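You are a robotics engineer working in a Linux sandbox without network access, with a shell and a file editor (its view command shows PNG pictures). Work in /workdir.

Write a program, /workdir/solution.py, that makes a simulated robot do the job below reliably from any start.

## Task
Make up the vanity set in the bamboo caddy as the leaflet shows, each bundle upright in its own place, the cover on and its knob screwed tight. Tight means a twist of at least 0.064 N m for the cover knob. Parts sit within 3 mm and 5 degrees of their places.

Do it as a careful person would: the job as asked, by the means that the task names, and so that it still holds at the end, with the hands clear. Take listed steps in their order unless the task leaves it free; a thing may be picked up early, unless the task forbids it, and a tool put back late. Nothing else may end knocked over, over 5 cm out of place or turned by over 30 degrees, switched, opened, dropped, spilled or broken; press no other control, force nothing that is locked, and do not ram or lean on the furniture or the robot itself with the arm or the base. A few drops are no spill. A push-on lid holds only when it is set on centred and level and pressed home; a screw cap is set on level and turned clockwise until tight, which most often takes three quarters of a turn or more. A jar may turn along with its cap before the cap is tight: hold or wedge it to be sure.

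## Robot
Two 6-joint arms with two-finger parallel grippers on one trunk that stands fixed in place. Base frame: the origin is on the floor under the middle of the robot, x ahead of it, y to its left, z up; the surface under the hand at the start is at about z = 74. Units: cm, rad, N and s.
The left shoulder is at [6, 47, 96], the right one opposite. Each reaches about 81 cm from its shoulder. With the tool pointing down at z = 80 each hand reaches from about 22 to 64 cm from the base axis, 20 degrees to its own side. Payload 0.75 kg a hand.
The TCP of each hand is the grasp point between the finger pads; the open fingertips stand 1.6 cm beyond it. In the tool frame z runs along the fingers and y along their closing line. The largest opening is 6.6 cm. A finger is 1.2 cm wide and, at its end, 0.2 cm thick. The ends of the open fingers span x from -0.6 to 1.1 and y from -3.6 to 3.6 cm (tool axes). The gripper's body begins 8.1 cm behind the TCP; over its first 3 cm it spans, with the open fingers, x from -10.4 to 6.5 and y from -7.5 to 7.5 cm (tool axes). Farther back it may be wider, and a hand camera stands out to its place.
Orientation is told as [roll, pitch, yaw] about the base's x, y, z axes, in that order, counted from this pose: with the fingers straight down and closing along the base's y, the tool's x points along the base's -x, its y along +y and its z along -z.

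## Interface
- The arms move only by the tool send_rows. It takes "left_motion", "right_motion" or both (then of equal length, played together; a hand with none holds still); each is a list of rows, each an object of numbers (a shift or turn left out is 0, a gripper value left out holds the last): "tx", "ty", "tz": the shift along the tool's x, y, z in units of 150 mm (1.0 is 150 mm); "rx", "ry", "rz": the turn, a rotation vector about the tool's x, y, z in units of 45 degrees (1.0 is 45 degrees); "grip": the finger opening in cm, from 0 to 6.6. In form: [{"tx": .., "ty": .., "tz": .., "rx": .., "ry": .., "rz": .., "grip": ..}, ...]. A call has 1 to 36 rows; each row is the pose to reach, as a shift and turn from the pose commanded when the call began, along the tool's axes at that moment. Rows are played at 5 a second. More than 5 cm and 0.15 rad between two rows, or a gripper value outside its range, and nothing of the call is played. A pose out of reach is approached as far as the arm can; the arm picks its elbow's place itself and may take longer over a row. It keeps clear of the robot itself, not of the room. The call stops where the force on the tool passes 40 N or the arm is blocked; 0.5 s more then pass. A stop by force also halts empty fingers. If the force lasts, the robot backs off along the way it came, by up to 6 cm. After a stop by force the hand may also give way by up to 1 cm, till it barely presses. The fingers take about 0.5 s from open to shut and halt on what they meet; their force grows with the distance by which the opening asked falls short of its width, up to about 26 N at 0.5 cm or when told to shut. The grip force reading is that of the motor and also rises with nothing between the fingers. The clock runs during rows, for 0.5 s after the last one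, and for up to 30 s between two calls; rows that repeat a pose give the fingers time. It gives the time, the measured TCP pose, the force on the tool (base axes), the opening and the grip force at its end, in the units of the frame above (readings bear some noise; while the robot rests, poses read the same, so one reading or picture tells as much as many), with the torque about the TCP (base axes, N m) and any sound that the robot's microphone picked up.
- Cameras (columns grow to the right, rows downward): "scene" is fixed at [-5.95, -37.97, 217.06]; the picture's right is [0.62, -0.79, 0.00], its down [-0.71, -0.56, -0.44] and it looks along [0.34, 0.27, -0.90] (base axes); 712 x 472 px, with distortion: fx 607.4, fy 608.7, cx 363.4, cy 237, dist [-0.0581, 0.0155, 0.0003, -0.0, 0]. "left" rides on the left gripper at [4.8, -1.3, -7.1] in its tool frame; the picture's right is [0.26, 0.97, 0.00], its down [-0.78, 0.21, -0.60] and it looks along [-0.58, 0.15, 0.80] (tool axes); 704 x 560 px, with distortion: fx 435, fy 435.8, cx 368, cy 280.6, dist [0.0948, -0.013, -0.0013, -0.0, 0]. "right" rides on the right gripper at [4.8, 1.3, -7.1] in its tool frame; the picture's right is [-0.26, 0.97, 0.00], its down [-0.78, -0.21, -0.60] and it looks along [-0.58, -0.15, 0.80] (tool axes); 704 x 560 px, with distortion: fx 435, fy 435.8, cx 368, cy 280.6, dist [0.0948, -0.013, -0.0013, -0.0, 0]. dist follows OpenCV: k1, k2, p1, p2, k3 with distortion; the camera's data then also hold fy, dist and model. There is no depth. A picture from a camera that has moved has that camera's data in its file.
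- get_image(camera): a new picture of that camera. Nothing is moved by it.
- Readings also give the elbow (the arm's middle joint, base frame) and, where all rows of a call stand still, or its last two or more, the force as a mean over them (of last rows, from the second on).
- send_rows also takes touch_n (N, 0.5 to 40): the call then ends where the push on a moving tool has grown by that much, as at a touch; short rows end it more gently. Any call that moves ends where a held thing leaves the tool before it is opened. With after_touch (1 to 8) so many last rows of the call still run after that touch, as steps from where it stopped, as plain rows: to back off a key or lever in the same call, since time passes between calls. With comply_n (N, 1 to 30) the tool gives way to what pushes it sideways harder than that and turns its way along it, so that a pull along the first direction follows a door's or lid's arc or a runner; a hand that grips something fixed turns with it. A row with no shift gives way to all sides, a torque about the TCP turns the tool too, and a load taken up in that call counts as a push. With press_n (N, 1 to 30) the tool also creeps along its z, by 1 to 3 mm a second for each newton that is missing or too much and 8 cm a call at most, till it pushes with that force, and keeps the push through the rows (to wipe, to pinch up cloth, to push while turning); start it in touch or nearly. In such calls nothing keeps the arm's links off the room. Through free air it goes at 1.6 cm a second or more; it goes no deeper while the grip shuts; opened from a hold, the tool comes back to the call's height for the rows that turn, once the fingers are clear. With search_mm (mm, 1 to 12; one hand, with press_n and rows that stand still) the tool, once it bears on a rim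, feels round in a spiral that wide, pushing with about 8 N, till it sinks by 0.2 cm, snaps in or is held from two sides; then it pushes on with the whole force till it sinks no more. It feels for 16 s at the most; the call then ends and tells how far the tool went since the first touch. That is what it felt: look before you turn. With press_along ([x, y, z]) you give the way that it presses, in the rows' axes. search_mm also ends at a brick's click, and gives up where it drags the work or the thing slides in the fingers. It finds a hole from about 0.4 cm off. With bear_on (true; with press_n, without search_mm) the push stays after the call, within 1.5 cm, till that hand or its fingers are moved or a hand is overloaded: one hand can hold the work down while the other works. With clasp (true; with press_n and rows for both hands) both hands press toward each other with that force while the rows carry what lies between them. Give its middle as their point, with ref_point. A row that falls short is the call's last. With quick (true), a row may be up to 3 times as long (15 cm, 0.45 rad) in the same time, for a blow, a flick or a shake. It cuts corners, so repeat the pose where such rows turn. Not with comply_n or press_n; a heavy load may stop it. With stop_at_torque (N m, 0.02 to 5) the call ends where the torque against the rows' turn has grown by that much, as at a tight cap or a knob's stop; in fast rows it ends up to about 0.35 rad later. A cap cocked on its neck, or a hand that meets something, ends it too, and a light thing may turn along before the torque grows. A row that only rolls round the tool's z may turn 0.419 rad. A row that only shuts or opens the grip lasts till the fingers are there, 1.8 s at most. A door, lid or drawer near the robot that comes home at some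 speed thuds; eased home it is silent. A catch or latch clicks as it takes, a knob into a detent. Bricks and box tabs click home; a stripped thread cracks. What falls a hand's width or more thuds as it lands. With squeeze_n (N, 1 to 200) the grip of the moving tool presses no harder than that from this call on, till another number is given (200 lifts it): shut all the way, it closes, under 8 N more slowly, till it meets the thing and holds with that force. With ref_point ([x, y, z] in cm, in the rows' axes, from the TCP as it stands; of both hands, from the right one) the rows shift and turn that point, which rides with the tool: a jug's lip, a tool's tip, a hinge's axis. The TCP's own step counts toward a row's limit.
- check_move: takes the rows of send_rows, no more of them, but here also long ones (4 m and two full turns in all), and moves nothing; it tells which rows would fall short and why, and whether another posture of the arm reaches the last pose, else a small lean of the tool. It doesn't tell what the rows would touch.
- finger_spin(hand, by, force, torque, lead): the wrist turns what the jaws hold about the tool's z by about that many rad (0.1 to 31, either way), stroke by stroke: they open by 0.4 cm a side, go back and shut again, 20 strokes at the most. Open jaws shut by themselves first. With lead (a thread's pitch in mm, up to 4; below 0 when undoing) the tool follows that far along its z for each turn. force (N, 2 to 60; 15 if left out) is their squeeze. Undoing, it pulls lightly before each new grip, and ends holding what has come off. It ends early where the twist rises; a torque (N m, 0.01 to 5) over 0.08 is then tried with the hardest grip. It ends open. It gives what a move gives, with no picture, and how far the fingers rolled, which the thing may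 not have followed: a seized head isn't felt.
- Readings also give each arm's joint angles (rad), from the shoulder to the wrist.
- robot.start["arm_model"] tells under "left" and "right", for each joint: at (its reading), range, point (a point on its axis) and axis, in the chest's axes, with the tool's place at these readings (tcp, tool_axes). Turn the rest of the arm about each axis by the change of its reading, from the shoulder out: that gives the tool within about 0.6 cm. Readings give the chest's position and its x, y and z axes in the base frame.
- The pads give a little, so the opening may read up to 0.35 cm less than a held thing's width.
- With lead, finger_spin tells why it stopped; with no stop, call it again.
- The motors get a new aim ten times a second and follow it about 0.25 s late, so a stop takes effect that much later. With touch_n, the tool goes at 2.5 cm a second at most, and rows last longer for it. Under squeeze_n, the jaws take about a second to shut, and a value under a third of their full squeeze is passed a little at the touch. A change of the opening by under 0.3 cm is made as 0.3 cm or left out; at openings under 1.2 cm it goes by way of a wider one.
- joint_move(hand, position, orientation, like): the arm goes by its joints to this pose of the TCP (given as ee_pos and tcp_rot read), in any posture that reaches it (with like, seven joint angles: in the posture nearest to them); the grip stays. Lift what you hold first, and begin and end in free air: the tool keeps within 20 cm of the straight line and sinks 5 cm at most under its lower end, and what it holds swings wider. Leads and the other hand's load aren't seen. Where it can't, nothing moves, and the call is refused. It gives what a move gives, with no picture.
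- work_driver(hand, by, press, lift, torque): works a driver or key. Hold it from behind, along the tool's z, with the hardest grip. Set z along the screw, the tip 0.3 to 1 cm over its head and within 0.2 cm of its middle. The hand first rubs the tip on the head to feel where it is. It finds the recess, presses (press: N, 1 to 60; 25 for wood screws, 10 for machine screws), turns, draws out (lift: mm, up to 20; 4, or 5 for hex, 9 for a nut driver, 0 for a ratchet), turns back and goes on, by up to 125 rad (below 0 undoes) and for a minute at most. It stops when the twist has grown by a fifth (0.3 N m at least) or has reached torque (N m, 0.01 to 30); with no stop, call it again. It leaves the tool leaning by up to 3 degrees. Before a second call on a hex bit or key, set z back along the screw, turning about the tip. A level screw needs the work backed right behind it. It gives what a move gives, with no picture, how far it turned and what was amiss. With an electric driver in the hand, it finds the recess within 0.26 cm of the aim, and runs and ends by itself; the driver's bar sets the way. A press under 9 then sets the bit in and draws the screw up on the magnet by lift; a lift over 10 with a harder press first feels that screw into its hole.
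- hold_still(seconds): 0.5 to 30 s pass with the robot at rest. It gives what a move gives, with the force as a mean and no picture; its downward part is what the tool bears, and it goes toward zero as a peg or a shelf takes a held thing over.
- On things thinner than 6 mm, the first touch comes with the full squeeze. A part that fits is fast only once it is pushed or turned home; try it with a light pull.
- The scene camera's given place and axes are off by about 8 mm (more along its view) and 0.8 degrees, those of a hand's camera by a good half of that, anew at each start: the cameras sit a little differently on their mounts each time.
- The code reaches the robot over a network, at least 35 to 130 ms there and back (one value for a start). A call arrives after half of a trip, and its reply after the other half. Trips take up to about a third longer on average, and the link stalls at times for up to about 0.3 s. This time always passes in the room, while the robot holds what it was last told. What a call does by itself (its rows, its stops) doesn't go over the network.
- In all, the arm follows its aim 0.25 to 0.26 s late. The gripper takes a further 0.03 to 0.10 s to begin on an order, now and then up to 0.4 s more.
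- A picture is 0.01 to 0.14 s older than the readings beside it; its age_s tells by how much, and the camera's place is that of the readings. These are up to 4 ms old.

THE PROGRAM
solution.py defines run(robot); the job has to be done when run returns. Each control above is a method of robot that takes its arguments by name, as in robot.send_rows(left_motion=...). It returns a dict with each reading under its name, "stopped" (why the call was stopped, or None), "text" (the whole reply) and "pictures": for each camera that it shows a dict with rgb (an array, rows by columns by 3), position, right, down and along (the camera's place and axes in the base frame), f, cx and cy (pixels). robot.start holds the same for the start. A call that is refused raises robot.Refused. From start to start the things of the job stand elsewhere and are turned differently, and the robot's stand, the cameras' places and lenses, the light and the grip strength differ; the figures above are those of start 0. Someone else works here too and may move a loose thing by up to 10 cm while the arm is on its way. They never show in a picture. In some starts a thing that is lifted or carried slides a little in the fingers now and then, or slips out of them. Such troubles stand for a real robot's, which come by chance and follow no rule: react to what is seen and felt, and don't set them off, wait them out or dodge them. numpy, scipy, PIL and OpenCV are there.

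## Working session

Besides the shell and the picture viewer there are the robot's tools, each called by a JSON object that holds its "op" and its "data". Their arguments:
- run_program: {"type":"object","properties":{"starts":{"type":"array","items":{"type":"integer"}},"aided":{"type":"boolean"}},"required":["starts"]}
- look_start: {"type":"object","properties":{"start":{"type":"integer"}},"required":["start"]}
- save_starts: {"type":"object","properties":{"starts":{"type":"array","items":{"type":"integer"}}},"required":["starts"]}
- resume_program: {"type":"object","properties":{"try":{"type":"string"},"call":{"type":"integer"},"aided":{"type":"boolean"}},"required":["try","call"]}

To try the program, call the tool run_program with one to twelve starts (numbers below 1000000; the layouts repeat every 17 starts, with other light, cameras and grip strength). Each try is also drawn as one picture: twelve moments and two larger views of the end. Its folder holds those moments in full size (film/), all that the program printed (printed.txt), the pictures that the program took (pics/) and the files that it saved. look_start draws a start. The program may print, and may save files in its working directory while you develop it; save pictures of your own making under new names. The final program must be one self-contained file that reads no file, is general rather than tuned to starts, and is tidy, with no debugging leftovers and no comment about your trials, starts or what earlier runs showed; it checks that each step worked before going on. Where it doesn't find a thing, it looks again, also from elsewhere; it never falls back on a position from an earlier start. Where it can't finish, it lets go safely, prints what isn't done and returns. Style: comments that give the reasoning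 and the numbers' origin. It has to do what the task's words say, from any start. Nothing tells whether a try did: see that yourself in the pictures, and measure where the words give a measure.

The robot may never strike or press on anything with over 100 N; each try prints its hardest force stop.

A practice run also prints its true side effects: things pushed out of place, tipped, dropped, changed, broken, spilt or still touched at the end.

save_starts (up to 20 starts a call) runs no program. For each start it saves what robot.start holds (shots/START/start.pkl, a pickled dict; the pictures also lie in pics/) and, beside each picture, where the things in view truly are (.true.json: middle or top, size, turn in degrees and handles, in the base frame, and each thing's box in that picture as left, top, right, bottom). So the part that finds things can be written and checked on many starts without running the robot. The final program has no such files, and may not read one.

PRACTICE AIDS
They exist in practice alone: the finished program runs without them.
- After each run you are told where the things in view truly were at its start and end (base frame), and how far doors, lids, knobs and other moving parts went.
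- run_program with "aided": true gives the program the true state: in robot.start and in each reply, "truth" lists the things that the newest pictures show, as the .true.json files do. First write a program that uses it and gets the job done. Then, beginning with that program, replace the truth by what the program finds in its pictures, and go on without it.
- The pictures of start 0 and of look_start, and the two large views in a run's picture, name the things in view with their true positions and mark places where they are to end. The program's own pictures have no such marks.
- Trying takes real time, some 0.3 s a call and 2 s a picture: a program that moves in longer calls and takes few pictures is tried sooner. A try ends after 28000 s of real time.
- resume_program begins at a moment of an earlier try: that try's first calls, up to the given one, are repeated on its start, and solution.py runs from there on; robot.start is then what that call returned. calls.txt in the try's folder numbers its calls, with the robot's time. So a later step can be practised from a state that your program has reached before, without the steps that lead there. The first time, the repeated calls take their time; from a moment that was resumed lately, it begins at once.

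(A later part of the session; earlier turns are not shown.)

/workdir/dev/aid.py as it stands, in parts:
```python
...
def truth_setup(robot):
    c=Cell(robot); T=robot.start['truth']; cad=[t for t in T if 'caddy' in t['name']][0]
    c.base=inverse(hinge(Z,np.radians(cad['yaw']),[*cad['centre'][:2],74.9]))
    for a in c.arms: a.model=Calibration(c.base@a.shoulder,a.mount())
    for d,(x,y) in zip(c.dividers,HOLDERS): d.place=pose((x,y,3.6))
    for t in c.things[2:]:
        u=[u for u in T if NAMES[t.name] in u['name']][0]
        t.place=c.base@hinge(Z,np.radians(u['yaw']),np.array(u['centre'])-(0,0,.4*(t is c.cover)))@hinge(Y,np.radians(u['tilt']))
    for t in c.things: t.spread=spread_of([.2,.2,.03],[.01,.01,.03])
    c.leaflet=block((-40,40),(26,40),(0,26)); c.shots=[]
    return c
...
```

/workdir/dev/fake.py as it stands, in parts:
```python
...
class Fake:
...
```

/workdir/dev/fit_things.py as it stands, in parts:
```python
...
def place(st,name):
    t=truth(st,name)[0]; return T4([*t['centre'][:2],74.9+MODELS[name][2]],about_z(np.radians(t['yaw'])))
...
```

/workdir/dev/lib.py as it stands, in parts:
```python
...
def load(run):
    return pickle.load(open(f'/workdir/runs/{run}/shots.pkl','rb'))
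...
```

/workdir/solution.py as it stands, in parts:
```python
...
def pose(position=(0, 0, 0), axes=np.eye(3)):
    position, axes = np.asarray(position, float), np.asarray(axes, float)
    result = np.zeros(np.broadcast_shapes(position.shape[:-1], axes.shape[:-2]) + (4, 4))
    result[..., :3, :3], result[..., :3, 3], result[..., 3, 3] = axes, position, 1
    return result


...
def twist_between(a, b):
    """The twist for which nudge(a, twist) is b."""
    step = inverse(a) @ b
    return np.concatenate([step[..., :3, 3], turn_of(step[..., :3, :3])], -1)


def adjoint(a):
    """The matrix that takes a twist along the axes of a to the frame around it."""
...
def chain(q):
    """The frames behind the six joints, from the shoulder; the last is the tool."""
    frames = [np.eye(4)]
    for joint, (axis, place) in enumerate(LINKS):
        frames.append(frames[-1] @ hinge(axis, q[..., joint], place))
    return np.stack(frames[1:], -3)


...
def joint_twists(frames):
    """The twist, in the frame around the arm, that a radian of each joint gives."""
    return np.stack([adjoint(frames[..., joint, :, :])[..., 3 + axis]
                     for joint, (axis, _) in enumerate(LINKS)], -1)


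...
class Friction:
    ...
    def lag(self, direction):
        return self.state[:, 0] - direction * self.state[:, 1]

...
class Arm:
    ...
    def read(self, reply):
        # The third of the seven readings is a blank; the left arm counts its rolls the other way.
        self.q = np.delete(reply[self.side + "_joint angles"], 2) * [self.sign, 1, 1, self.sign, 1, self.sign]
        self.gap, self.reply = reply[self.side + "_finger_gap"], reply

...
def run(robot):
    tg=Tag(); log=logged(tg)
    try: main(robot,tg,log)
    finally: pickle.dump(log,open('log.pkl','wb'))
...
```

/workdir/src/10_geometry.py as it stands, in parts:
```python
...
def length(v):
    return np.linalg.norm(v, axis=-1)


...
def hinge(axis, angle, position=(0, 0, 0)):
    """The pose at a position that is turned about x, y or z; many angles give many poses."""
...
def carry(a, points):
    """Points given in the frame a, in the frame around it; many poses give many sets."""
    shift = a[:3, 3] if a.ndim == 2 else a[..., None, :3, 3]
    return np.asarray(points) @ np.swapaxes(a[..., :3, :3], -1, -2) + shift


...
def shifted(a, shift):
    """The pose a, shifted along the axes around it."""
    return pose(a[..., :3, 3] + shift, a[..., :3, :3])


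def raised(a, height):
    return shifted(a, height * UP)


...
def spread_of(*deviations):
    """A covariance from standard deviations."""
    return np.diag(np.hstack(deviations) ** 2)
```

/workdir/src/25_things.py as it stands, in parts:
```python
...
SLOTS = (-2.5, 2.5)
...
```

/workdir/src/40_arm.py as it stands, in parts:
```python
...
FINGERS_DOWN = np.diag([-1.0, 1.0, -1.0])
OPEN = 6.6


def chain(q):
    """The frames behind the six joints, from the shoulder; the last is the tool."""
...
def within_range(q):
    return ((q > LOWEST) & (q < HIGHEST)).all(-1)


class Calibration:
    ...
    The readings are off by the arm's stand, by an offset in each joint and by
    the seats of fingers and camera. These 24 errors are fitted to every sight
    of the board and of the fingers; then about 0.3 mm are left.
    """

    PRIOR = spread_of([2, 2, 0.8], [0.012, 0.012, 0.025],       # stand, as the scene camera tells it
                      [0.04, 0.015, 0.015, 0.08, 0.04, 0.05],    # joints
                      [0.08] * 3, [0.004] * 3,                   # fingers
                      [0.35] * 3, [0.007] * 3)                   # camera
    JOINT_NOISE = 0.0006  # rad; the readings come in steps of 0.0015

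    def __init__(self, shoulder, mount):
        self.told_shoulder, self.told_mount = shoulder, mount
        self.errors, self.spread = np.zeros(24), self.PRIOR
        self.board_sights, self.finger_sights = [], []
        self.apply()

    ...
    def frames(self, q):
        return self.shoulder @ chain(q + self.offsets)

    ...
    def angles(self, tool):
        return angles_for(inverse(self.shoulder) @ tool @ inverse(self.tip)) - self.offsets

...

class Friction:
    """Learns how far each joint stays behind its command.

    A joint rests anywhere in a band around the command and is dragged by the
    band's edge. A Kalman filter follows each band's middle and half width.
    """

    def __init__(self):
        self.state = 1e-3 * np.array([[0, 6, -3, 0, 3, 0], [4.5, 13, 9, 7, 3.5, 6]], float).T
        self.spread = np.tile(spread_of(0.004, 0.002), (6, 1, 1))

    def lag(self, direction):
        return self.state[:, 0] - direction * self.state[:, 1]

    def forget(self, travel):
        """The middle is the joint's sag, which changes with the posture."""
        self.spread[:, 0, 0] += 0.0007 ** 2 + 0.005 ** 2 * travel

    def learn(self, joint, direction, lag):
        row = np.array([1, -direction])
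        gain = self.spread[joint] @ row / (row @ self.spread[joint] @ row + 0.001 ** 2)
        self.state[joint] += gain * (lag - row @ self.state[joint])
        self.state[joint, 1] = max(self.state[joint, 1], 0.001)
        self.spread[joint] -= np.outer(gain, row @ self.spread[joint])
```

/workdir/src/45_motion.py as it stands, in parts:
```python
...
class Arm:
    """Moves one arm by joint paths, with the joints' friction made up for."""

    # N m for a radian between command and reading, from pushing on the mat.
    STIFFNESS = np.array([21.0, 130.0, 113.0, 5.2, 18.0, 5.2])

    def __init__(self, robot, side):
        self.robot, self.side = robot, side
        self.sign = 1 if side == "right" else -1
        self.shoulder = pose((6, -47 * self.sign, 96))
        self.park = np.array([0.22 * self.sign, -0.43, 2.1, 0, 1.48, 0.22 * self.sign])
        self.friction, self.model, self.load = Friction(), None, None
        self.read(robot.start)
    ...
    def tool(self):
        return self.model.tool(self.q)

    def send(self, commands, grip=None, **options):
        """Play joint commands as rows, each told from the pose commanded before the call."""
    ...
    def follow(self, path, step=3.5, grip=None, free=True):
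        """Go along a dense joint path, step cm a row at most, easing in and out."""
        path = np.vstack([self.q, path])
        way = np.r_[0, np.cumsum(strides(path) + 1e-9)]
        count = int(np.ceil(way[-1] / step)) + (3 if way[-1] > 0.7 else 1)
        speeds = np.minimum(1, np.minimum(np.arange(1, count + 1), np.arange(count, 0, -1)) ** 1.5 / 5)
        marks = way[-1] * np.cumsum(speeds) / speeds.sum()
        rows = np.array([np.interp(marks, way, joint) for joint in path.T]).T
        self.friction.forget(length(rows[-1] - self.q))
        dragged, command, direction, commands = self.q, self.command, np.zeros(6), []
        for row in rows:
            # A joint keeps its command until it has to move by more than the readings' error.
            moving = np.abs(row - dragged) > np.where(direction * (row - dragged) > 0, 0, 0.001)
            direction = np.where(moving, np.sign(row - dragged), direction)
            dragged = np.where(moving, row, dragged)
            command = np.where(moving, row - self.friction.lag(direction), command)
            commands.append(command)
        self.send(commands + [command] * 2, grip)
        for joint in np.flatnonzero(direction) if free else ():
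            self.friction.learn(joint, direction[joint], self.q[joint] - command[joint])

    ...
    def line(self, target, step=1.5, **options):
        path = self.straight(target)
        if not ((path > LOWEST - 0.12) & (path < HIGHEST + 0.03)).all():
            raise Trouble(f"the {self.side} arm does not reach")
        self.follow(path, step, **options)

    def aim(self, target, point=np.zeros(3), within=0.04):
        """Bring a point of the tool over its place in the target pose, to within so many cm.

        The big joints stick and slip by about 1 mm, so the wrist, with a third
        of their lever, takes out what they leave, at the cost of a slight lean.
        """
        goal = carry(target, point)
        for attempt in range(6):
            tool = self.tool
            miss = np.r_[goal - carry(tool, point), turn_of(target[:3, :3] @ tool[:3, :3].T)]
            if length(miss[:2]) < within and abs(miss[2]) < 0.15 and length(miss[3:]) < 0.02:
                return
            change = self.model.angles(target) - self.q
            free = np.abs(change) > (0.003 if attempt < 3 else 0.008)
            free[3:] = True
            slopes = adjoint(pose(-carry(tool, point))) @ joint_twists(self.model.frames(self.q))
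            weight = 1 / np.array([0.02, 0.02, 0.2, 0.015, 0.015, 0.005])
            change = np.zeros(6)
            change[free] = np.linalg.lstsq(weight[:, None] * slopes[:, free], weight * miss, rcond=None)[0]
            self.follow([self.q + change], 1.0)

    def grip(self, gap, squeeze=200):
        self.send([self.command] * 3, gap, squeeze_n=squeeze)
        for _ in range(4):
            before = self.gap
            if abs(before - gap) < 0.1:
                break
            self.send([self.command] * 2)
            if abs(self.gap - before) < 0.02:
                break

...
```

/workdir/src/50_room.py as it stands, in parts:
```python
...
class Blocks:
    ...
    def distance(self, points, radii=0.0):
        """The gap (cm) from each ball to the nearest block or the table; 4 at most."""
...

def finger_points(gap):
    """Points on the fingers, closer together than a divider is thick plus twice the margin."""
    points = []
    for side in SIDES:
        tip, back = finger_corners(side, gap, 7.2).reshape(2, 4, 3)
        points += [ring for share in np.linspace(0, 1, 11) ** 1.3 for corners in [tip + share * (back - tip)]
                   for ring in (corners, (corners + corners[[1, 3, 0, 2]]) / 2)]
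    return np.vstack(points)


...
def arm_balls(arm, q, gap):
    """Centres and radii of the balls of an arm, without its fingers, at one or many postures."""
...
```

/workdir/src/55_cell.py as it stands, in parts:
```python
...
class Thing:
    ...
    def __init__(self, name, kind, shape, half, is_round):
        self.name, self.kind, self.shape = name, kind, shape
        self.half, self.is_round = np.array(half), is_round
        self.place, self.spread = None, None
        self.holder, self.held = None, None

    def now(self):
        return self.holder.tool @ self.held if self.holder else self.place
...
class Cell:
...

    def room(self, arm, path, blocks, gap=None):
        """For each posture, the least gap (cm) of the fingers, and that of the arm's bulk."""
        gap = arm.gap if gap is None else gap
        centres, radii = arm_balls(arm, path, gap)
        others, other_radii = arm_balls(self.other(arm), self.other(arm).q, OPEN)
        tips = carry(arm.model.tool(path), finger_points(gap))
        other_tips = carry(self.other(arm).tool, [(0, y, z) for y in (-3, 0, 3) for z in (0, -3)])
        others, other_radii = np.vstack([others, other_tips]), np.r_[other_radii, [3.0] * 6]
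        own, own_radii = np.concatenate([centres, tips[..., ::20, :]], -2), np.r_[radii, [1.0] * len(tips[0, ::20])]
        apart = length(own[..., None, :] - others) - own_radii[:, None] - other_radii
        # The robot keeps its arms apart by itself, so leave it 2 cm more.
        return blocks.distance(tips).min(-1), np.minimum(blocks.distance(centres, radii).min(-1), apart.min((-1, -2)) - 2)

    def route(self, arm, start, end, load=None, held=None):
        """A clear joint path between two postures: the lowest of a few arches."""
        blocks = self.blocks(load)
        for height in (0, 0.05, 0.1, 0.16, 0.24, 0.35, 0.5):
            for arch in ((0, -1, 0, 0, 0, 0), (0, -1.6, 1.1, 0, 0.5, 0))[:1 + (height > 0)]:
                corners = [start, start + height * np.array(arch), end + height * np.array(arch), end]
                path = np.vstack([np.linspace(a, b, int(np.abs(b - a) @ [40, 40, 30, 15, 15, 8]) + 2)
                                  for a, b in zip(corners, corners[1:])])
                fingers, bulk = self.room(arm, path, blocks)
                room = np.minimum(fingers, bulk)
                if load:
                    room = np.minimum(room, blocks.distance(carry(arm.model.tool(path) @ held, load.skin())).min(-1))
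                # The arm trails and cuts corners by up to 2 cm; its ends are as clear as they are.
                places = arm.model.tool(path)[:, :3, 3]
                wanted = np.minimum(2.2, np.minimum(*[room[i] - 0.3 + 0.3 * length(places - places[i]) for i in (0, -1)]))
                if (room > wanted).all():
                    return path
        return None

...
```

```bash
cd /workdir; export OMP_NUM_THREADS=1; cat > /tmp/l.py <<'E'
import pickle,numpy as np
np.set_printoptions(linewidth=220,suppress=True,precision=1)
exec(open('/workdir/solution.py').read().split('def run(')[0])
np.set_printoptions(linewidth=220,suppress=True,precision=1)
for st in (5,13):
    L=pickle.load(open(f'/workdir/runs/007_start{st}/log.pkl','rb'))
    S=[l for l in L if l['tag']=='step']; lag=np.array([l['q']-l['cmds'][-1] for l in S])*1e3; mv=np.array([l['q']-l['q0'] for l in S])*1e3; pre=np.array([l['q0']-l['cmds'][-1] for l in S])*1e3
    for j in range(6):
        out=[]
        for lo,hi in ((-99,-25),(-25,-12),(-12,-6),(-6,-1),(-1,1),(1,6),(6,12),(12,25),(25,99)):
            m=(mv[:,j]>lo)&(mv[:,j]<=hi); out.append(f'{lag[m,j].mean():5.1f}±{lag[m,j].std():.1f}({m.sum():2d})' if m.any() and lo!=-1 else f'[{lag[m,j].min():.0f}..{lag[m,j].max():.0f}]' if m.any() else '-')
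        print(st,j+1,*out)
    B=[l for l in L if l['tag']=='back']; lag=np.array([l['q']-l['cmds'][-1] for l in B])*1e3
    for k in range(3): print('back',k,lag[k::3].mean(0),lag[k::3].std(0))
    for l in L:
        if l['tag']in('','go') and l['side']=='right': print('  ',l['q'].round(2)*10,np.sign(l['cmds'][-1]-l['cmds'][-4] if len(l['cmds'])>3 else 0),(l['q']-l['cmds'][-1])*1e3)
    # stiffness
    A=[];b=[]
    for l in L:
        if l['tag'] in('step','push'):
            fr=chain(l['q']); J=(adjoint(pose(-fr[-1,:3,3]))@joint_twists(fr))[:3]/100
            M=np.linalg.pinv(J.T); A.append(np.c_[M*(l['q']-l['cmds'][-1]),M]); b.append(l['F'][:3])
    A=np.vstack(A); b=np.hstack(b); x=np.linalg.lstsq(A,b,rcond=None)[0]; print('Kp',x,np.std(A@x-b))
E
python3 /tmp/l.py
```

```text
5 1   0.6±3.4(26)   2.3±2.6(11)   4.8±2.9(10)   2.7±4.8( 6) [-7..8]  -3.7±2.6( 8)  -4.1±3.4(14)  -3.3±2.1(15)  -2.6±3.4(21)
5 2  16.3±2.7( 6)  15.6±5.5(15)  15.2±4.0(10)  10.8±7.9(12) [-16..17]  -7.7±7.7(10) -10.9±3.6( 7) -11.0±4.3(11) -13.8±3.1( 9)
5 3  12.0±9.6(16)  13.1±7.5(17)  10.7±4.4( 7)  11.5±7.4(11) [-20..19]   1.5±8.3(13)  -0.8±3.6(11)   0.3±9.8(14)  -2.4±6.7(16)
5 4   5.6±3.8(28)   5.1±4.5(14)   7.0±2.5( 9)   5.0±4.0( 9) [9..15]   5.1±3.8(10)   4.1±3.2(22)   4.3±3.8(23)   1.1±4.7(22)
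5 5   0.3±5.6(18)  -2.4±5.5(29)  -0.2±4.8(12)   0.3±5.2(10) [-7..6]  -5.1±4.2(13)  -4.0±2.5( 8)  -2.6±3.6(19)  -2.0±4.0(25)
5 6  -1.4±5.6(11)  -1.2±5.1(18)   1.8±6.3(15)  -4.9±5.6(19) [-17..10]  -8.0±7.8(13) -11.0±6.2(11)  -8.8±5.8(20)  -8.7±8.3(12)
back 0 [ -4.6 -11.7  14.4   2.6  -3.8  -9.8] [1.8 4.9 7.3 4.4 4.6 5.1]
back 1 [ -3.7 -13.1  16.1   3.4  -5.4 -12.7] [2.4 4.3 6.4 4.2 3.7 5.8]
back 2 [ -1.5 -11.8  14.1   0.8  -3.7  -8.4] [1.9 4.2 6.3 2.9 4.6 4.6]
   [ 2.  -4.4 21.2  0.1 14.6  2. ] [-1. -1.  1. -1. -1. -1.] [-13.5   4.    5.   19.  -14.5 -15. ]
   [ 8.9  1.2 18.2  2.2  7.1  3.6] [ 1.  1. -1.  1. -1.  1.] [ -2.2 -10.6  12.4  -3.6  -0.2  -0.6]
   [ 4.9  5.8 14.1 10.8 11.  -1. ] [-1.  1. -1.  1.  1. -1.] [ 5.9 -6.5 12.   6.9  2.4 -2.6]
   [ 4.2  9.8  6.9  9.1 15.8  2.9] [-1.  1. -1. -1.  1.  1.] [ 3.9 -1.8 -0.4 10.1  3.6 -3.4]
   [ 9.2  6.6 10.5  0.8 10.8 12.1] [ 1. -1.  1. -1. -1.  1.] [-5.5 19.  -7.7  2.2  7.3 -5.6]
   [ 7.2  4.8 15.9  8.   4.3 23.9] [-1. -1.  1.  1. -1.  1.] [  4.9  14.1  -0.3  13.    3.2 -22.1]
   [ 3.9  8.1 12.3 12.4 10.7 21.2] [-1.  1. -1.  1.  1. -1.] [ 4.9 -4.6  6.   9.7 -0.3  1.2]
   [11.9  9.6  7.8 -6.1 10.2 26.7] [0. 1. 0. 0. 0. 0.] [-1.2 -4.3 -3.8 -3.3  1.  -2.4]
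   [ 7.8  5.6 14.5  5.5  8.2 22.1] [0. 1. 0. 0. 0. 0.] [  4.6 -13.5   4.3  13.1  -9.8 -11.8]
   [ 7.3  6.7 15.2  4.9  7.3 21.4] [0. 1. 0. 0. 0. 0.] [  2.9 -10.5   0.6   9.    2.1  -6.8]
   [ 7.3  7.2 15.3  5.2  6.7 21.1] [ 1.  1.  1.  1. -1. -1.] [-2.  -6.2 -2.3  3.1 -0.4  0.6]
Kp [ 34.1  82.   93.6  88.5 201.5   0.    4.   -6.3   9.8  -8.8 -17.4  -0. ] 1.6436818445146293
13 1  -0.7±1.7(15)   1.9±1.9(12)   2.4±0.8(12)   3.2±1.9(12) [-9..2]  -7.1±3.9(13)  -7.5±1.2(14)  -6.6±1.8(19)  -5.0±2.4(11)
13 2  14.5±2.1( 8)  14.0±2.5(12)  13.7±1.4(11)   6.2±9.3(20) [-13..14]  -2.5±8.3( 9) -12.5±1.8( 9) -12.4±1.8(19) -14.2±2.2( 5)
13 3  10.8±4.4(13)  10.5±3.6(18)  10.7±1.2( 9)   9.1±5.7(14) [-1..16]   1.8±5.4(14)  -2.6±2.9(15)  -1.8±3.4(17)  -1.5±3.7(14)
13 4   5.0±3.9(19)   6.5±4.2(27)   7.4±3.6(12)   6.2±3.9(11) [3..7]   1.6±5.3(15)   2.6±3.8(11)   6.1±3.2(21)   4.0±4.1(22)
13 5   2.1±3.7(19)   2.0±3.7(20)  -1.1±3.5(17)  -0.7±3.2(13) [-4..-0]  -1.5±3.4(12)  -2.7±3.9(12)  -0.7±3.8(17)  -2.8±3.3(24)
13 6  -2.1±3.8(16)  -2.4±4.9(21)  -1.4±5.7(13)  -2.7±4.8( 8) [-14..5]  -9.0±6.6(19)  -8.0±4.1(12)  -8.4±3.7(22)  -9.1±4.0(16)
back 0 [ -8.1 -12.9  12.2   3.3  -4.2  -9.9] [1.5 1.2 3.5 4.  3.8 3.4]
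back 1 [ -7.3 -13.1  12.7   3.1  -3.9 -11.3] [1.6 1.7 2.6 2.7 3.  4.4]
back 2 [ -6.7 -12.5  12.3   4.4  -3.5 -11.9] [1.4 1.3 4.  3.  4.4 4.1]
   [ 2.  -4.5 21.2  0.1 14.7  2. ] [-1. -1.  1. -1. -1. -1.] [-13.5   2.    5.   17.   -5.5 -19. ]
   [ 6.8  1.7 18.1  7.7  8.7  1.8] [ 1.  1. -1.  1. -1. -1.] [ -9.  -12.5  15.    9.1   1.3  -4.5]
   [ 4.6  8.3 11.2 10.8 13.9 -2.4] [-1.  1. -1.  1.  1. -1.] [ 4.8 -8.3 13.8  6.5 -3.9  1.8]
   [10.2  6.6 10.   0.1 11.3  1.2] [ 1. -1. -1. -1. -1.  1.] [-7.7 16.6 11.8  0.2 -1.2 -1.8]
   [ 14.1   5.7  16.1 -10.6  10.8   0.6] [ 1. -1.  1. -1. -1. -1.] [-7.4 17.2 -8.8  1.1  4.9  7.3]
   [14.3 10.1  8.1 -9.4 15.2 -3.7] [ 1.  1. -1.  1.  1. -1.] [-7.2 -3.7  0.5 -5.1  1.7 -0.1]
   [  9.4   8.8   5.3  -1.1  15.6 -15.9] [-1. -1. -1.  1.  1. -1.] [ 2.  16.6  8.4 -0.1 -5.7  8.1]
   [ 11.8   6.7  12.2  -6.5   9.4 -20.7] [ 1. -1.  1. -1. -1. -1.] [-7.4 20.1 -8.6  1.9  1.4  7.6]
   [ 9.2  5.1 15.3  4.5  7.  23.1] [-1. -1.  1.  1. -1.  1.] [ 6.  16.  -6.3 -2.4  5.7 -2.4]
   [ 8.6  6.  16.4  4.5  5.7 22. ] [0. 1. 0. 0. 0. 0.] [  3.1 -11.6  -2.    9.3  -4.6 -10.8]
   [ 8.6  6.6 16.4  4.9  5.3 21.7] [ 1.  1.  0.  1. -1. -1.] [ -7.5 -13.4  -0.   11.3  -6.4 -10.9]
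Kp [ 33.6  96.3 108.  132.4 162.8  -0.    4.   -4.9   8.9  -9.7 -17.1  -0. ] 1.486229967460078
```

```bash
cd /workdir; export OMP_NUM_THREADS=1; cat > /tmp/l.py <<'E'
import pickle,numpy as np
exec(open('/workdir/solution.py').read().split('def run(')[0])
np.set_printoptions(linewidth=220,suppress=True,precision=1)
for st in (5,):
    L=pickle.load(open(f'/workdir/runs/007_start{st}/log.pkl','rb'))
    B=[l for l in L if l['tag']=='back']; lag=np.array([l['q']-l['cmds'][-1] for l in B])*1e3; c=np.array([l['cmds'][-1] for l in B]); c=(c-c.mean(0))*1e3
    for l,a,b in list(zip(B,lag,c))[:30]:
        d=twist_between(chain(l['cmds'][-1])[-1],chain(l['q'])[-1]); print(a,b,d*[10,10,10,1e3,1e3,1e3],l['F']*[1,1,1,100,100,100])
    print(np.corrcoef(lag.T)*10); print([np.corrcoef(lag[1:,j],lag[:-1,j])[0,1].round(2) for j in range(6)]); print([np.corrcoef(lag[:,j],c[:,j])[0,1].round(2) for j in range(6)])
    F=np.array([l['F'] for l in B]); print(F.std(0)*[1,1,1,100,100,100])
E
python3 /tmp/l.py
```

```text
[-7.4 -0.6  3.   1.5  3.1 -9.8] [ 0.9  2.6 -1.4 -0.4  2.   3.8] [-2.8  2.5 -1.   0.7 -2.2 -1.5] [-3.4 -3.2 -0.   1.  -9.   4. ]
[-3.4 -3.8  4.  -0.4 -1.7 -8.7] [ 3.9 -0.2  2.7 -0.5  2.8 -3.3] [-0.8  1.3 -1.6 -3.1  1.  -6. ] [-3.  -3.   0.2 -3.   2.   7. ]
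[-2.4 -6.9  9.3  4.  -3.9 -9.7] [ 2.9  2.9 -2.6  2.  -3.  -0.4] [-0.9  0.  -1.8 -1.4  3.  -4. ] [-2.7 -3.2 -0.3 -3.  -8.   3. ]
[ -3.8 -14.   12.7  -3.3   0.6  -6.9] [ 2.3 -3.  -3.1 -2.7 -2.5 -1.1] [-1.6  0.1 -4.5 -3.5 -1.  -6.3] [-2.8 -3.1 -0.1  1.  -2.   7. ]
[ -3.6 -14.1  15.5  -2.   -7.6  -6. ] [-1.9  2.1  1.2 -1.9  1.7 -4.1] [-1.4  0.8 -4.  -8.1  2.6 -3.7] [-3.2 -3.3 -0.   2.  -7.   7. ]
[  2.  -12.9   9.8  -4.2  -4.    1.6] [ 1.4  3.9 -0.1  0.3  2.1 -2.6] [ 0.9 -1.5 -3.6 -5.5  2.2 -4.2] [-3.4 -3.3  0.2 -4.  -5.   1. ]
[ -5.  -16.3  14.5   0.2   0.3  -1.8] [ 3.5  0.3 -2.8  3.9  2.8  2.7] [-1.3  0.1 -5.5 -3.   1.9  2. ] [-3.  -3.1  0.1 -2.  -4.  -3. ]
[ -6.8 -17.9  22.7   6.1  -5.1 -18.4] [ 0.3  0.9 -0.1  2.  -0.8 -0.6] [-3.   0.1 -4.9 -2.4  3.4 -6.7] [-2.6 -3.1  0.1 -3.  -7.   4. ]
[ -3.  -15.3  14.8  -1.3  -6.   -8.5] [ 3.5 -3.7  3.9 -1.6  0.1  0.4] [-0.7  0.2 -4.6 -7.1  3.6 -7. ] [ -3.1  -3.3  -0.3  -2.  -12.   -1. ]
[ -5.9 -12.6  16.8   5.9  -6.7  -8.7] [ 0.4 -3.4 -0.2  4.2 -0.2  2.7] [-2.1  0.9 -3.5 -3.6  4.6  1.9] [-2.8 -3.   0.1  5.  -4.   4. ]
[ -2.2 -19.8  23.6   2.8  -8.4 -11.9] [-3.3 -1.2 -3.   0.3 -0.5 -1.1] [-1.7 -1.4 -4.8 -4.7  3.8 -6.7] [-2.9 -3.2  0.1  0.  -3.   2. ]
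[ -2.5 -21.2  26.4   2.3  -8.3  -6.8] [-3.  -1.8  1.3 -1.2  1.4  3.8] [-2.5 -1.7 -4.9 -4.3  2.5 -1.2] [-3.1 -2.8  0.2  2.  -2.   2. ]
[ -3.1 -20.6  24.   -3.4  -7.7  -5.6] [-2.4  1.6 -1.3 -0.6  3.8  2.5] [-2.6 -0.6 -5.2 -7.5  0.4 -3.9] [-2.9 -3.   0.1 -4.  -9.   4. ]
[ -6.3 -13.9  10.   -0.4   3.  -11.2] [-0.2 -2.1 -0.3 -2.5  0.1  3.2] [-1.1  1.1 -5.5 -2.9  1.6 -7.5] [-3.  -3.3  0.5  1.  -7.   0. ]
[ -4.7 -13.9  12.2   2.3   4.5  -7.7] [ 1.2  3.9  3.4  3.8 -3.4 -0.4] [-1.4 -0.6 -4.7  1.5  0.4 -2.7] [ -3.   -3.1   0.1   0.  -10.    2. ]
[ -4.6 -15.7  17.8   4.   -6.9  -8.5] [-1.9 -3.3  0.9  2.1  1.  -1.5] [-1.4  0.3 -4.5 -5.1  5.3 -1.1] [-2.5 -3.2  0.1 -4.  -6.   7. ]
[ -3.2 -20.9  28.7   7.4  -7.8 -17.4] [-3.3  3.9  2.   3.7  0.9 -2.6] [-3.1 -2.3 -4.5 -0.8  3.1 -6.8] [-2.9 -3.3 -0.2 -4.  -5.   5. ]
[ -0.8 -13.6  17.9  -0.6  -2.7  -5.5] [ 1.3 -3.4 -2.2 -0.3  0.7 -0.5] [-2.3 -1.9 -2.8 -0.7 -2.1 -3.7] [-3.2 -3.2  0.3  2.  -7.   4. ]
[ -6.7 -14.1  19.3   8.6  -4.9 -15.5] [-3.8 -1.9  3.3  1.5  1.  -3.5] [-2.7  0.3 -3.8 -0.9  4.4 -2. ] [-3.  -3.1 -0.1  1.  -4.   3. ]
[ -3.3 -10.9  16.3   4.7  -7.6 -19.3] [ 3.8  3.9  0.3  3.3 -1.3  0.3] [ -1.9  -0.1  -2.4  -3.    3.4 -11.3] [-3.1 -3.4  0.2  2.  -7.   7. ]
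[  0.3  -9.2  14.7   3.6  -9.8 -11.4] [ 1.2  2.2  1.9 -0.5 -1.1 -0.6] [-1.  -1.1 -1.3 -3.4  3.6 -7.3] [-3.1 -3.1  0.1  3.  -6.   1. ]
[ -3.  -12.8  17.2   3.1  -9.   -7.7] [-3.5  3.8 -3.5  1.  -1.9 -0.4] [-1.6  0.  -3.1 -5.2  4.1 -1.4] [-2.9 -3.4 -0.2 -5.  -1.   6. ]
[ -2.  -14.2  15.    1.3  -2.1  -7.1] [ 2.5  0.2  1.7 -0.2 -1.8  2. ] [-1.1 -1.1 -3.9 -1.7  1.6 -4.2] [-2.4 -2.8  0.1  1.  -6.   3. ]
[ -3.1  -8.2  15.9   5.3  -7.3 -10.5] [ 1.6 -0.8 -2.2  0.7  0.4  2.5] [-2.6 -0.2 -1.2 -1.3  1.7 -1.4] [-3.2 -3.1  0.2  3.  -7.   6. ]
[ -1.9 -12.5  20.6  11.3  -7.8 -13. ] [-1.6 -3.5 -1.9 -1.3  1.9  1. ] [-2.  -1.9 -2.   1.8  5.1 -0.7] [-2.  -2.4 -0.1  2.   1.   5. ]
[ -2.1  -9.8  13.6   0.8  -4.4 -13.1] [ 0.6 -0.2 -3.9 -1.7  2.5  3.1] [-1.8 -0.4 -2.2 -2.4  0.3 -9.4] [-3.  -3.2  0.2  2.  -5.   6. ]
[-0.3 -8.  11.8  0.4 -7.7 -8.7] [ 3.8 -2.  -3.2 -1.3 -3.2 -1.4] [-1.  -0.4 -1.4 -4.3  1.9 -6.8] [-3.2 -3.1  0.2 -3.  -6.   4. ]
[-5.5 -7.6  4.   0.8  0.4 -8.2] [ 2.   3.6  0.6  0.3 -2.3  0.2] [-0.2  1.9 -3.6 -3.8  3.6 -4.2] [-3.2 -3.3  0.1  1.  -8.   2. ]
[ -2.8 -10.4  13.    6.6  -5.4 -16.9] [ 3.3  0.4 -1.3 -3.5 -1.5  1.8] [-0.8 -0.3 -2.7 -1.5  5.3 -9. ] [ -3.2  -3.1   0.1   2.  -11.    3. ]
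[-1.7 -7.5  6.2 -4.3  0.2  1. ] [-3.8 -2.5 -3.5  3.4 -2.1 -0.1] [-0.8  0.2 -2.5 -3.2 -1.4 -1. ] [-3.2 -3.5  0.2 -2.  -8.   4. ]
[[10.  -1.5  1.  -3.9 -2.3  4.9]
 [-1.5 10.  -8.6 -0.7  5.2  1.1]
 [ 1.  -8.6 10.   3.6 -7.9 -4. ]
 [-3.9 -0.7  3.6 10.  -3.6 -7.3]
 [-2.3  5.2 -7.9 -3.6 10.   3.6]
 [ 4.9  1.1 -4.  -7.3  3.6 10. ]]
[np.float64(0.0), np.float64(0.58), np.float64(0.55), np.float64(0.06), np.float64(0.3), np.float64(0.34)]
[np.float64(0.01), np.float64(0.01), np.float64(0.15), np.float64(0.09), np.float64(-0.14), np.float64(-0.09)]
[0.3 0.3 0.2 2.5 2.9 2.7]
```

```bash
cd /workdir; export OMP_NUM_THREADS=1; cat > /tmp/l.py <<'E'
import pickle,numpy as np
exec(open('/workdir/solution.py').read().split('def run(')[0])
np.set_printoptions(linewidth=220,suppress=True,precision=2)
for st in (5,13):
    L=pickle.load(open(f'/workdir/runs/007_start{st}/log.pkl','rb'))
    B=[l for l in L if l['tag']=='back']
    d=np.array([twist_between(chain(l['cmds'][-1])[-1],chain(l['q'])[-1]) for l in B])*[10,10,10,1e3,1e3,1e3]
    for k in (1,2,3,6,12,24): print(st,k,np.sqrt(((d[k:]-d[:-k])**2).mean(0)/2))
    print(np.corrcoef(np.diff(d,axis=0).T))
    lag=np.array([l['q']-l['cmds'][-1] for l in B])*1e3; print(np.diff(lag,axis=0).std(0)/1.414)
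    rows=np.array([twist_between(chain(l['c0'])[-1],chain(l['cmds'][-1])[-1]) for l in B])/np.repeat([15,np.pi/4],3)
    for dec in (2,3):
        e=(rows.round(dec)-rows); print(dec,[np.corrcoef(e[1:,j],np.diff(d,axis=0)[:,j])[0,1].round(2) for j in range(6)],[np.corrcoef(e[:,j],d[:,j])[0,1].round(2) for j in range(6)])
    print('vs row',[np.corrcoef(rows[1:,j],np.diff(d,axis=0)[:,j])[0,1].round(2) for j in range(6)])
E
python3 /tmp/l.py
```

```text
5 1 [0.73 1.11 0.77 2.36 2.33 3.08]
5 2 [0.87 1.32 0.92 2.58 2.45 3.27]
5 3 [0.92 1.2  0.88 2.4  2.09 2.66]
5 6 [1.05 1.04 1.13 2.37 1.99 2.6 ]
5 12 [1.05 1.18 1.32 2.66 2.26 2.6 ]
5 24 [1.03 1.1  1.05 2.14 2.26 3.11]
[[ 1.   -0.24  0.05  0.01  0.06 -0.12]
 [-0.24  1.   -0.2  -0.19  0.19  0.25]
 [ 0.05 -0.2   1.    0.31 -0.19  0.06]
 [ 0.01 -0.19  0.31  1.   -0.02  0.14]
 [ 0.06  0.19 -0.19 -0.02  1.    0.24]
 [-0.12  0.25  0.06  0.14  0.24  1.  ]]
[2.39 2.9  4.47 3.95 3.61 4.48]
2 [np.float64(0.07), np.float64(-0.12), np.float64(-0.02), np.float64(0.02), np.float64(0.05), np.float64(-0.04)] [np.float64(0.35), np.float64(-0.14), np.float64(0.09), np.float64(0.17), np.float64(0.09), np.float64(0.12)]
3 [np.float64(0.08), np.float64(-0.03), np.float64(0.03), np.float64(-0.28), np.float64(-0.12), np.float64(0.21)] [np.float64(0.06), np.float64(-0.26), np.float64(-0.1), np.float64(-0.24), np.float64(-0.14), np.float64(0.17)]
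vs row [np.float64(0.12), np.float64(0.1), np.float64(0.06), np.float64(0.04), np.float64(-0.1), np.float64(0.06)]
13 1 [0.49 0.73 0.45 2.08 1.61 2.56]
13 2 [0.5  0.76 0.51 2.01 1.67 2.69]
13 3 [0.56 0.61 0.5  1.85 1.53 2.3 ]
13 6 [0.53 0.68 0.51 2.01 1.7  2.68]
13 12 [0.59 0.55 0.5  1.85 1.65 2.59]
13 24 [0.63 0.62 0.53 1.72 1.97 2.43]
[[ 1.   -0.24  0.06 -0.09 -0.12  0.02]
 [-0.24  1.   -0.61 -0.53  0.17  0.18]
 [ 0.06 -0.61  1.    0.31 -0.09 -0.01]
 [-0.09 -0.53  0.31  1.   -0.14 -0.22]
 [-0.12  0.17 -0.09 -0.14  1.    0.4 ]
 [ 0.02  0.18 -0.01 -0.22  0.4   1.  ]]
[1.58 1.23 2.57 3.49 2.84 4.2 ]
2 [np.float64(0.07), np.float64(0.0), np.float64(0.09), np.float64(0.0), np.float64(0.06), np.float64(-0.04)] [np.float64(-0.1), np.float64(-0.08), np.float64(0.03), np.float64(-0.11), np.float64(0.0), np.float64(0.2)]
3 [np.float64(0.05), np.float64(0.03), np.float64(-0.12), np.float64(-0.1), np.float64(-0.03), np.float64(0.14)] [np.float64(0.08), np.float64(0.31), np.float64(-0.17), np.float64(-0.2), np.float64(0.0), np.float64(0.25)]
vs row [np.float64(-0.1), np.float64(-0.01), np.float64(0.08), np.float64(0.03), np.float64(-0.07), np.float64(-0.26)]
```

```bash
cd /workdir
python3 - <<'E'
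p='/workdir/src/40_arm.py'; s=open(p).read()
s=s.replace("[0.35] * 3, [0.007] * 3) ","[0.45] * 3, [0.007] * 3) ")
a=s.index('class Friction')
s=s[:a]+'''class Friction:
    """Learns how far each joint stays behind its command.

    A joint rests anywhere in a band around the command and is dragged by the
    band's edge. A Kalman filter follows each band's middle and half width.
    """

    # How the joints scatter (rad) when the same move is made again and again.
    SCATTER = 1e-3 * np.array([2.0, 2.0, 3.5, 3.5, 3.2, 4.2])

    def __init__(self):
        self.state = 1e-3 * np.array([[0, 4, 0, 0, 0, 0], [4, 13, 6.5, 1, 1.5, 3.5]], float).T
        self.spread = np.tile(spread_of(0.004, 0.001), (6, 1, 1))

    def lag(self, direction):
        return self.state[:, 0] - direction * self.state[:, 1]

    def forget(self, travel):
        """The middle is the joint's sag, which changes with the posture."""
        self.spread[:, 0, 0] += (0.35 * self.SCATTER) ** 2 + 0.004 ** 2 * travel

    def learn(self, joint, direction, lag):
        row, spread = np.array([1, -direction]), self.spread[joint]
        miss = lag - row @ self.state[joint]
        # A miss of over three deviations means that the sag itself has changed.
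        spread[0, 0] += max(miss ** 2 / 9 - row @ spread @ row - self.SCATTER[joint] ** 2, 0) * 4
        gain = spread @ row / (row @ spread @ row + self.SCATTER[joint] ** 2)
        self.state[joint] += gain * miss
        spread -= np.outer(gain, row @ spread)
'''
open(p,'w').write(s)
p='/workdir/src/45_motion.py'; s=open(p).read()
s=s.replace("np.array([21.0, 130.0, 113.0, 5.2, 18.0, 5.2])","np.array([43.0, 265.0, 227.0, 10.0, 37.0, 10.0])")
a=s.index('    def aim('); b=s.index('    def grip(')
s=s[:a]+'''    def aim(self, target, point=PAD, within=0.1, tries=5):
        """Bring a point of the tool over its place in the target pose, to within so many cm.

        Each move lands about 0.7 mm off at random, so it is made again until one is good.
        """
        for _ in range(tries):
            miss = carry(self.tool, point) - carry(target, point)
            if length(miss[:2]) < within and abs(miss[2]) < 0.17 and length(twist_between(self.tool, target)[3:]) < 0.02:
                return
            self.line(target, 1.0)

    def press(self, force, shifts=((0, 0, 0),), point=PAD):
        """Push with a force (N) from where the tool is, by the joints' springs, through some shifts."""
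        slopes = (adjoint(pose(-carry(self.tool, point))) @ joint_twists(self.model.frames(self.q)))[:3]
        spring = np.array(force) @ slopes / 100 / self.STIFFNESS
        path = self.model.angles(shifted(self.tool, np.array(shifts, float)))
        self.send(np.vstack([path, path[-1]]) + spring - self.friction.lag(np.tanh(spring / 0.002)))

    def relax(self):
        """Take the spring out of the joints."""
        self.send([self.q - self.friction.lag(0)])

'''+s[b:]
s=s.replace("self.send(commands + [command] * 2, grip)","self.send(commands + [command] * (1 + (way[-1] > 3)), grip)")
open(p,'w').write(s)
p='/workdir/src/40_arm.py'; s=open(p).read()
s=s.replace("OPEN = 6.6\n","OPEN = 6.6\n# The fingers' inner faces fall back from their tips, so they bear on their last centimetres.\nPAD = np.array([0.35, 0.0, 0.8])\n")
open(p,'w').write(s)
E
cat > src/70_plan.py <<'E'


# ---------------------------------------------------------------------------
# Choosing an arm and a grasp that serve both where a part is and where it goes.
# ---------------------------------------------------------------------------

Grasp = namedtuple("Grasp", "tool width opening cost")  # tool: its pose in the part's frame
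Move = namedtuple("Move", "cost arm relabel grasp goal")


def grasps_of(thing):
    """Grasps near the part's +z end. The fingers close along its y; the hand may lean about that line."""
    top = thing.half[2]
    if thing.kind == "divider":
        holds = [((0, 0, top - depth), 4.3, 5.8, cost) for depth, cost in ((1.8, 0), (1.2, 0.4))]
    elif thing.kind == "bundle":
        holds = [((0, 0, top - depth), 3.7, 5.6, cost) for depth, cost in ((2.0, 0), (1.2, 0.5))]
    elif thing.kind == "knob":
        holds = [((0, 0, 0.4), 2.75, 4.6, 0)]
    else:
        holds = [((0, 0, top - 2.0), 5.8, OPEN, 0), ((0, 0, top - 1.2), 5.8, OPEN, 0.5)]
    return [Grasp(hinge(Y, lean, point) @ pose(axes=FINGERS_DOWN) @ hinge(Z, roll) @ pose(-PAD), width, opening, cost)
            for point, width, opening, cost in holds
            for lean in np.radians([0, 10, 20, 30, 38, 45, 52, 60]) for roll in (0, np.pi)]


def spins_of(thing):
    """The turns about its own axis that leave a part as it is."""
    return hinge(Z, np.arange(0, 2 * np.pi, np.pi / 12 if thing.is_round else np.pi))


def relabels_of(thing):
    """All turns that leave a part as it is; bundles and dividers are alike at both ends."""
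    spins = spins_of(thing)
    return np.vstack([spins, hinge(Y, np.pi) @ spins]) if thing.kind in ("bundle", "divider") else spins


def ramp(value, free, costly):
    """0 up to free, 1 at costly, and growing by the square."""
    return np.maximum((value - free) / (costly - free), 0) ** 2


def strain(arm, tools, rise):
    """What speaks against tool poses and those rise cm above them; infinite out of reach."""
    # Fingers that close on a slant would topple a part.
    cost = np.where(np.abs(tools[..., 2, 1]) < 0.2, 0.0, np.inf)
    cost += ramp(np.arccos(np.clip(-tools[..., 2, 2], -1, 1)), 0, 0.8)
    cost += ramp((tools @ arm.model.mount)[..., 2, 2], -0.5, 0.1)  # the camera should see the board
    for q in (arm.model.angles(tools), arm.model.angles(raised(tools, rise))):
        cost += np.where(within_range(q), 0.5, np.inf) * (
            1e-9 + ramp(q[..., 2], 1.0, 0.55) + ramp(q[..., 4], 0.6, 0.33)
            + ramp(np.abs(q[..., 3]), 1.2, 2.0) + ramp(np.abs(q[..., 5]), 2.2, 2.9))
    return cost


def crowding(cell, arm, tool, grasp, blocks, rise):
    """What speaks against the hand's way in and out; infinite where it would touch."""
    ways = ((grasp.opening, [tool @ pose((0, 0, -back)) for back in (0, 1.5, 3, 5)]),
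            (grasp.width, [raised(tool, height) for height in (0, rise / 2, rise)]))
    rooms = [cell.room(arm, arm.model.angles(np.array(tools)), blocks, gap, alone=True) for gap, tools in ways]
    fingers, bulk = np.min([np.min(room, 1) for room in rooms], 0)
    return np.inf if fingers < 0.15 or bulk < 0.7 else ramp(fingers, 0.9, 0.3) + ramp(bulk, 2.5, 1.0)


def rise_at(thing, place):
    """How far a part goes straight up or down there: in the caddy it must clear what stands in it."""
    if not in_caddy(place):
        return 3.0
    return {"divider": 4.8, "bundle": 8.5, "cover": 6.3, "knob": 2.5}[thing.kind]


def in_caddy(place):
    return abs(place[0, 3]) < 8 and abs(place[1, 3]) < 3


def best_move(cell, thing, start, goal, below=np.inf, careful=True):
    """The cheapest way to take a part from one pose to another in one grasp, or None."""
    grasps, relabels, spins = thing.grasps, relabels_of(thing), spins_of(thing)
    tools = np.array([grasp.tool for grasp in grasps])
    ends = [(places[:, None] @ tools, rise_at(thing, places[0])) for places in (start @ relabels, goal @ spins)]
    options = []
    for arm in cell.arms:
        taking, leaving = (strain(arm, *end) for end in ends)
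        options += [(grasp.cost + taking[:, k].min() + leaving[:, k].min(), k, arm, taking[:, k], leaving[:, k])
                    for k, grasp in enumerate(grasps)]
    best, blocks = None, cell.blocks(thing) if careful else None
    for least, k, arm, *costs in sorted(options, key=lambda option: option[0]):
        if least >= below:
            break
        total, choice = grasps[k].cost, []
        for (poses, rise), cost in zip(ends, costs):
            found = (np.inf, 0)
            for i in np.argsort(cost):
                if total + cost[i] >= below or cost[i] >= found[0]:
                    break
                extra = crowding(cell, arm, poses[i, k], grasps[k], blocks, rise) if careful else 0
                found = min(found, (cost[i] + extra, i))
            total += found[0]
            choice.append(found[1])
        if total < below:
            below, best = total, Move(total, arm, relabels[choice[0]], grasps[k], goal @ spins[choice[1]])
    return best
E
python3 - <<'E'
p='/workdir/src/10_geometry.py'; s=open(p).read()
s="from collections import namedtuple\n\n"+s; open(p,'w').write(s)
p='/workdir/src/55_cell.py'; s=open(p).read()
a=s.index('    def room('); b=s.index('    def route(')
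s=s[:a]+'''    def room(self, arm, path, blocks, gap=None, alone=False):
        """For each posture, the least gap (cm) of the fingers, and that of the arm's bulk."""
        gap = arm.gap if gap is None else gap
        centres, radii = arm_balls(arm, path, gap)
        fingers = blocks.distance(carry(arm.model.tool(path), finger_points(round(gap, 1)))).min(-1)
        bulk = blocks.distance(centres, radii).min(-1)
        if alone:
            return fingers, bulk
        other = self.other(arm)
        others, other_radii = arm_balls(other, other.q, OPEN)
        apart = (length(centres[..., None, :] - others) - radii[:, None] - other_radii).min((-1, -2))
        # The fingers stand 6 cm out from the balls, on either hand.
        return fingers, np.minimum(bulk, apart - 9)

'''+s[b:]
s=s.replace("        self.holder, self.held = None, None\n","        self.holder, self.held = None, None\n        self.grasps = grasps_of(self)\n")
open(p,'w').write(s)
p='/workdir/src/50_room.py'; s=open(p).read()
s=s.replace("def finger_points(gap):","@lru_cache(maxsize=None)\ndef finger_points(gap):"); open(p,'w').write(s)
p='/workdir/src/10_geometry.py'; s=open(p).read()
s=s.replace("from collections import namedtuple\n","from collections import namedtuple\nfrom functools import lru_cache\n"); open(p,'w').write(s)
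p='/workdir/dev/aid.py'; s=open(p).read()
s=s.replace("@hinge(Y,np.radians(u['tilt']))","@hinge(Y,np.radians(u['tilt']))")
s=s.replace("    for t in c.things: t.spread","    for t in c.things[2:]:\n        if t.place is None: print('no',t.name)\n    for t in c.things: t.spread")
open(p,'w').write(s)
E
cat > dev/plan_test.py <<'E'
import sys,time; sys.path.insert(0,'/workdir/dev')
from fake import *
def desc(c,t,start,m):
    if m is None: return 'NONE'
    a=m.arm; out=f'{a.side[0]} {m.cost:.1f}'
    for P in (start@m.relabel@m.grasp.tool,m.goal@m.grasp.tool):
        out+=f" {np.degrees(np.arccos(-P[2,2])):.0f}{'u' if P[2,0]>0 else 'd'}"
    return out
for st in range(17):
    c=truth_setup(Fake(st)); c.leaflet=None; t0=time.time(); s=f'{st:2d}'
    goals=[pose((x,0,3.9)) for x in SLOTS]+[pose((x,0,.6+t.half[2])) for x,t in zip((-5,0,5),c.bundles)]+[pose((0,0,6.15)),pose((0,0,10.45))]
    for t,g in zip(c.things,goals):
        m=best_move(c,t,t.place,g); s+=f' | {desc(c,t,t.place,m):14s}'; t.place=g
    print(s,round(time.time()-t0,1))
E
python3 dev/build.py dev/aid.py; export OMP_NUM_THREADS=1 OPENBLAS_NUM_THREADS=1; python3 dev/plan_test.py
```

```text
1220 lines
 0 | r 0.5 10d 10d  | r 0.2 0d 0d    | l 0.4 20d 20d  | NONE           | r 0.0 0d 0d    | r 0.7 20u 20u  | l 1.0 30d 30d  0.5
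 1 | r 2.2 38u 38u  | r 1.3 30u 30u  | l 0.4 20u 20u  | NONE           | r 0.9 30d 30d  | NONE           | r 1.2 30d 30d  0.1
 2 | r 1.4 30u 30u  | r 0.8 20u 20u  | l 1.0 30d 30d  | l 3.9 38d 38d  | r 1.6 38u 38u  | NONE           | r 0.5 20d 20d  0.3
 3 | r 1.0 20u 20u  | r 0.5 10u 10u  | l 0.0 0d 0d    | l 0.5 10d 10d  | l 0.9 20d 20d  | l 1.7 30d 30d  | r 0.5 20d 20d  0.3
 4 | r 0.5 10d 10d  | r 0.2 0d 0d    | l 0.6 20d 20d  | l 2.8 30d 30d  | r 0.0 0d 0d    | NONE           | r 0.1 10u 10u  0.4
 5 | r 2.0 38u 38u  | r 1.2 20u 20u  | l 0.0 0d 0d    | l 0.3 10d 10d  | l 0.6 20d 20d  | l 1.2 30d 30d  | l 0.2 10u 10u  0.3
 6 | r 1.2 20u 20u  | r 0.6 10u 10u  | l 2.6 38u 52d  | NONE           | l 0.8 20d 20d  | NONE           | r 0.5 20d 20d  0.4
 7 | r 0.4 0d 0d    | r 0.2 0d 0d    | r 0.3 10u 10u  | r 0.4 10d 10d  | r 0.0 0d 0d    | r 1.8 38u 38u  | r 0.0 0d 0d    0.3
 8 | l 2.1 38u 38u  | r 2.7 45u 45u  | l 2.6 38u 52d  | l 9.3 45u 45d  | l 0.1 10d 10d  | r 6.2 60d 52d  | r 2.2 38d 38d  0.4
 9 | r 1.2 20u 20u  | r 0.6 10u 10u  | l 1.1 30u 30u  | l 4.2 38d 38d  | NONE           | NONE           | r 0.5 20d 20d  0.5
10 | r 0.6 10u 10u  | r 0.3 0d 0d    | l 3.2 38d 52u  | NONE           | r 1.1 30d 30d  | r 0.8 20u 20u  | r 0.1 10d 10d  0.4
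11 | r 1.3 30u 30u  | r 0.7 10u 10u  | l 0.0 0d 0d    | r 0.9 20d 20d  | r 0.2 10u 10u  | l 0.1 10d 10d  | r 0.5 20d 20d  0.2
12 | r 1.7 30u 30u  | r 1.0 20u 20u  | l 2.5 38d 52u  | NONE           | r 0.4 20u 20u  | NONE           | r 1.2 30d 30d  0.2
13 | r 1.7 30u 30u  | r 1.0 20d 20d  | l 0.0 0d 0d    | l 0.1 0d 0d    | l 0.1 10d 10d  | r 1.0 30u 30u  | l 0.1 10d 10d  0.5
14 | l 1.4 30u 30u  | r 0.9 20u 20u  | l 0.0 0d 0d    | l 5.8 45u 45d  | l 0.0 0d 0d    | l 0.1 10d 10d  | r 0.8 20d 20d  0.6
15 | r 1.3 30u 30u  | r 0.8 20d 20d  | l 0.0 0d 0d    | l 0.3 10d 10d  | r 0.2 10d 10d  | l 0.9 20d 20d  | r 0.6 20d 20d  0.2
16 | r 0.7 10u 10u  | r 0.3 0d 0d    | l 0.1 10u 10u  | l 0.7 20d 20d  | r 1.0 30d 30d  | NONE           | NONE           0.2
```

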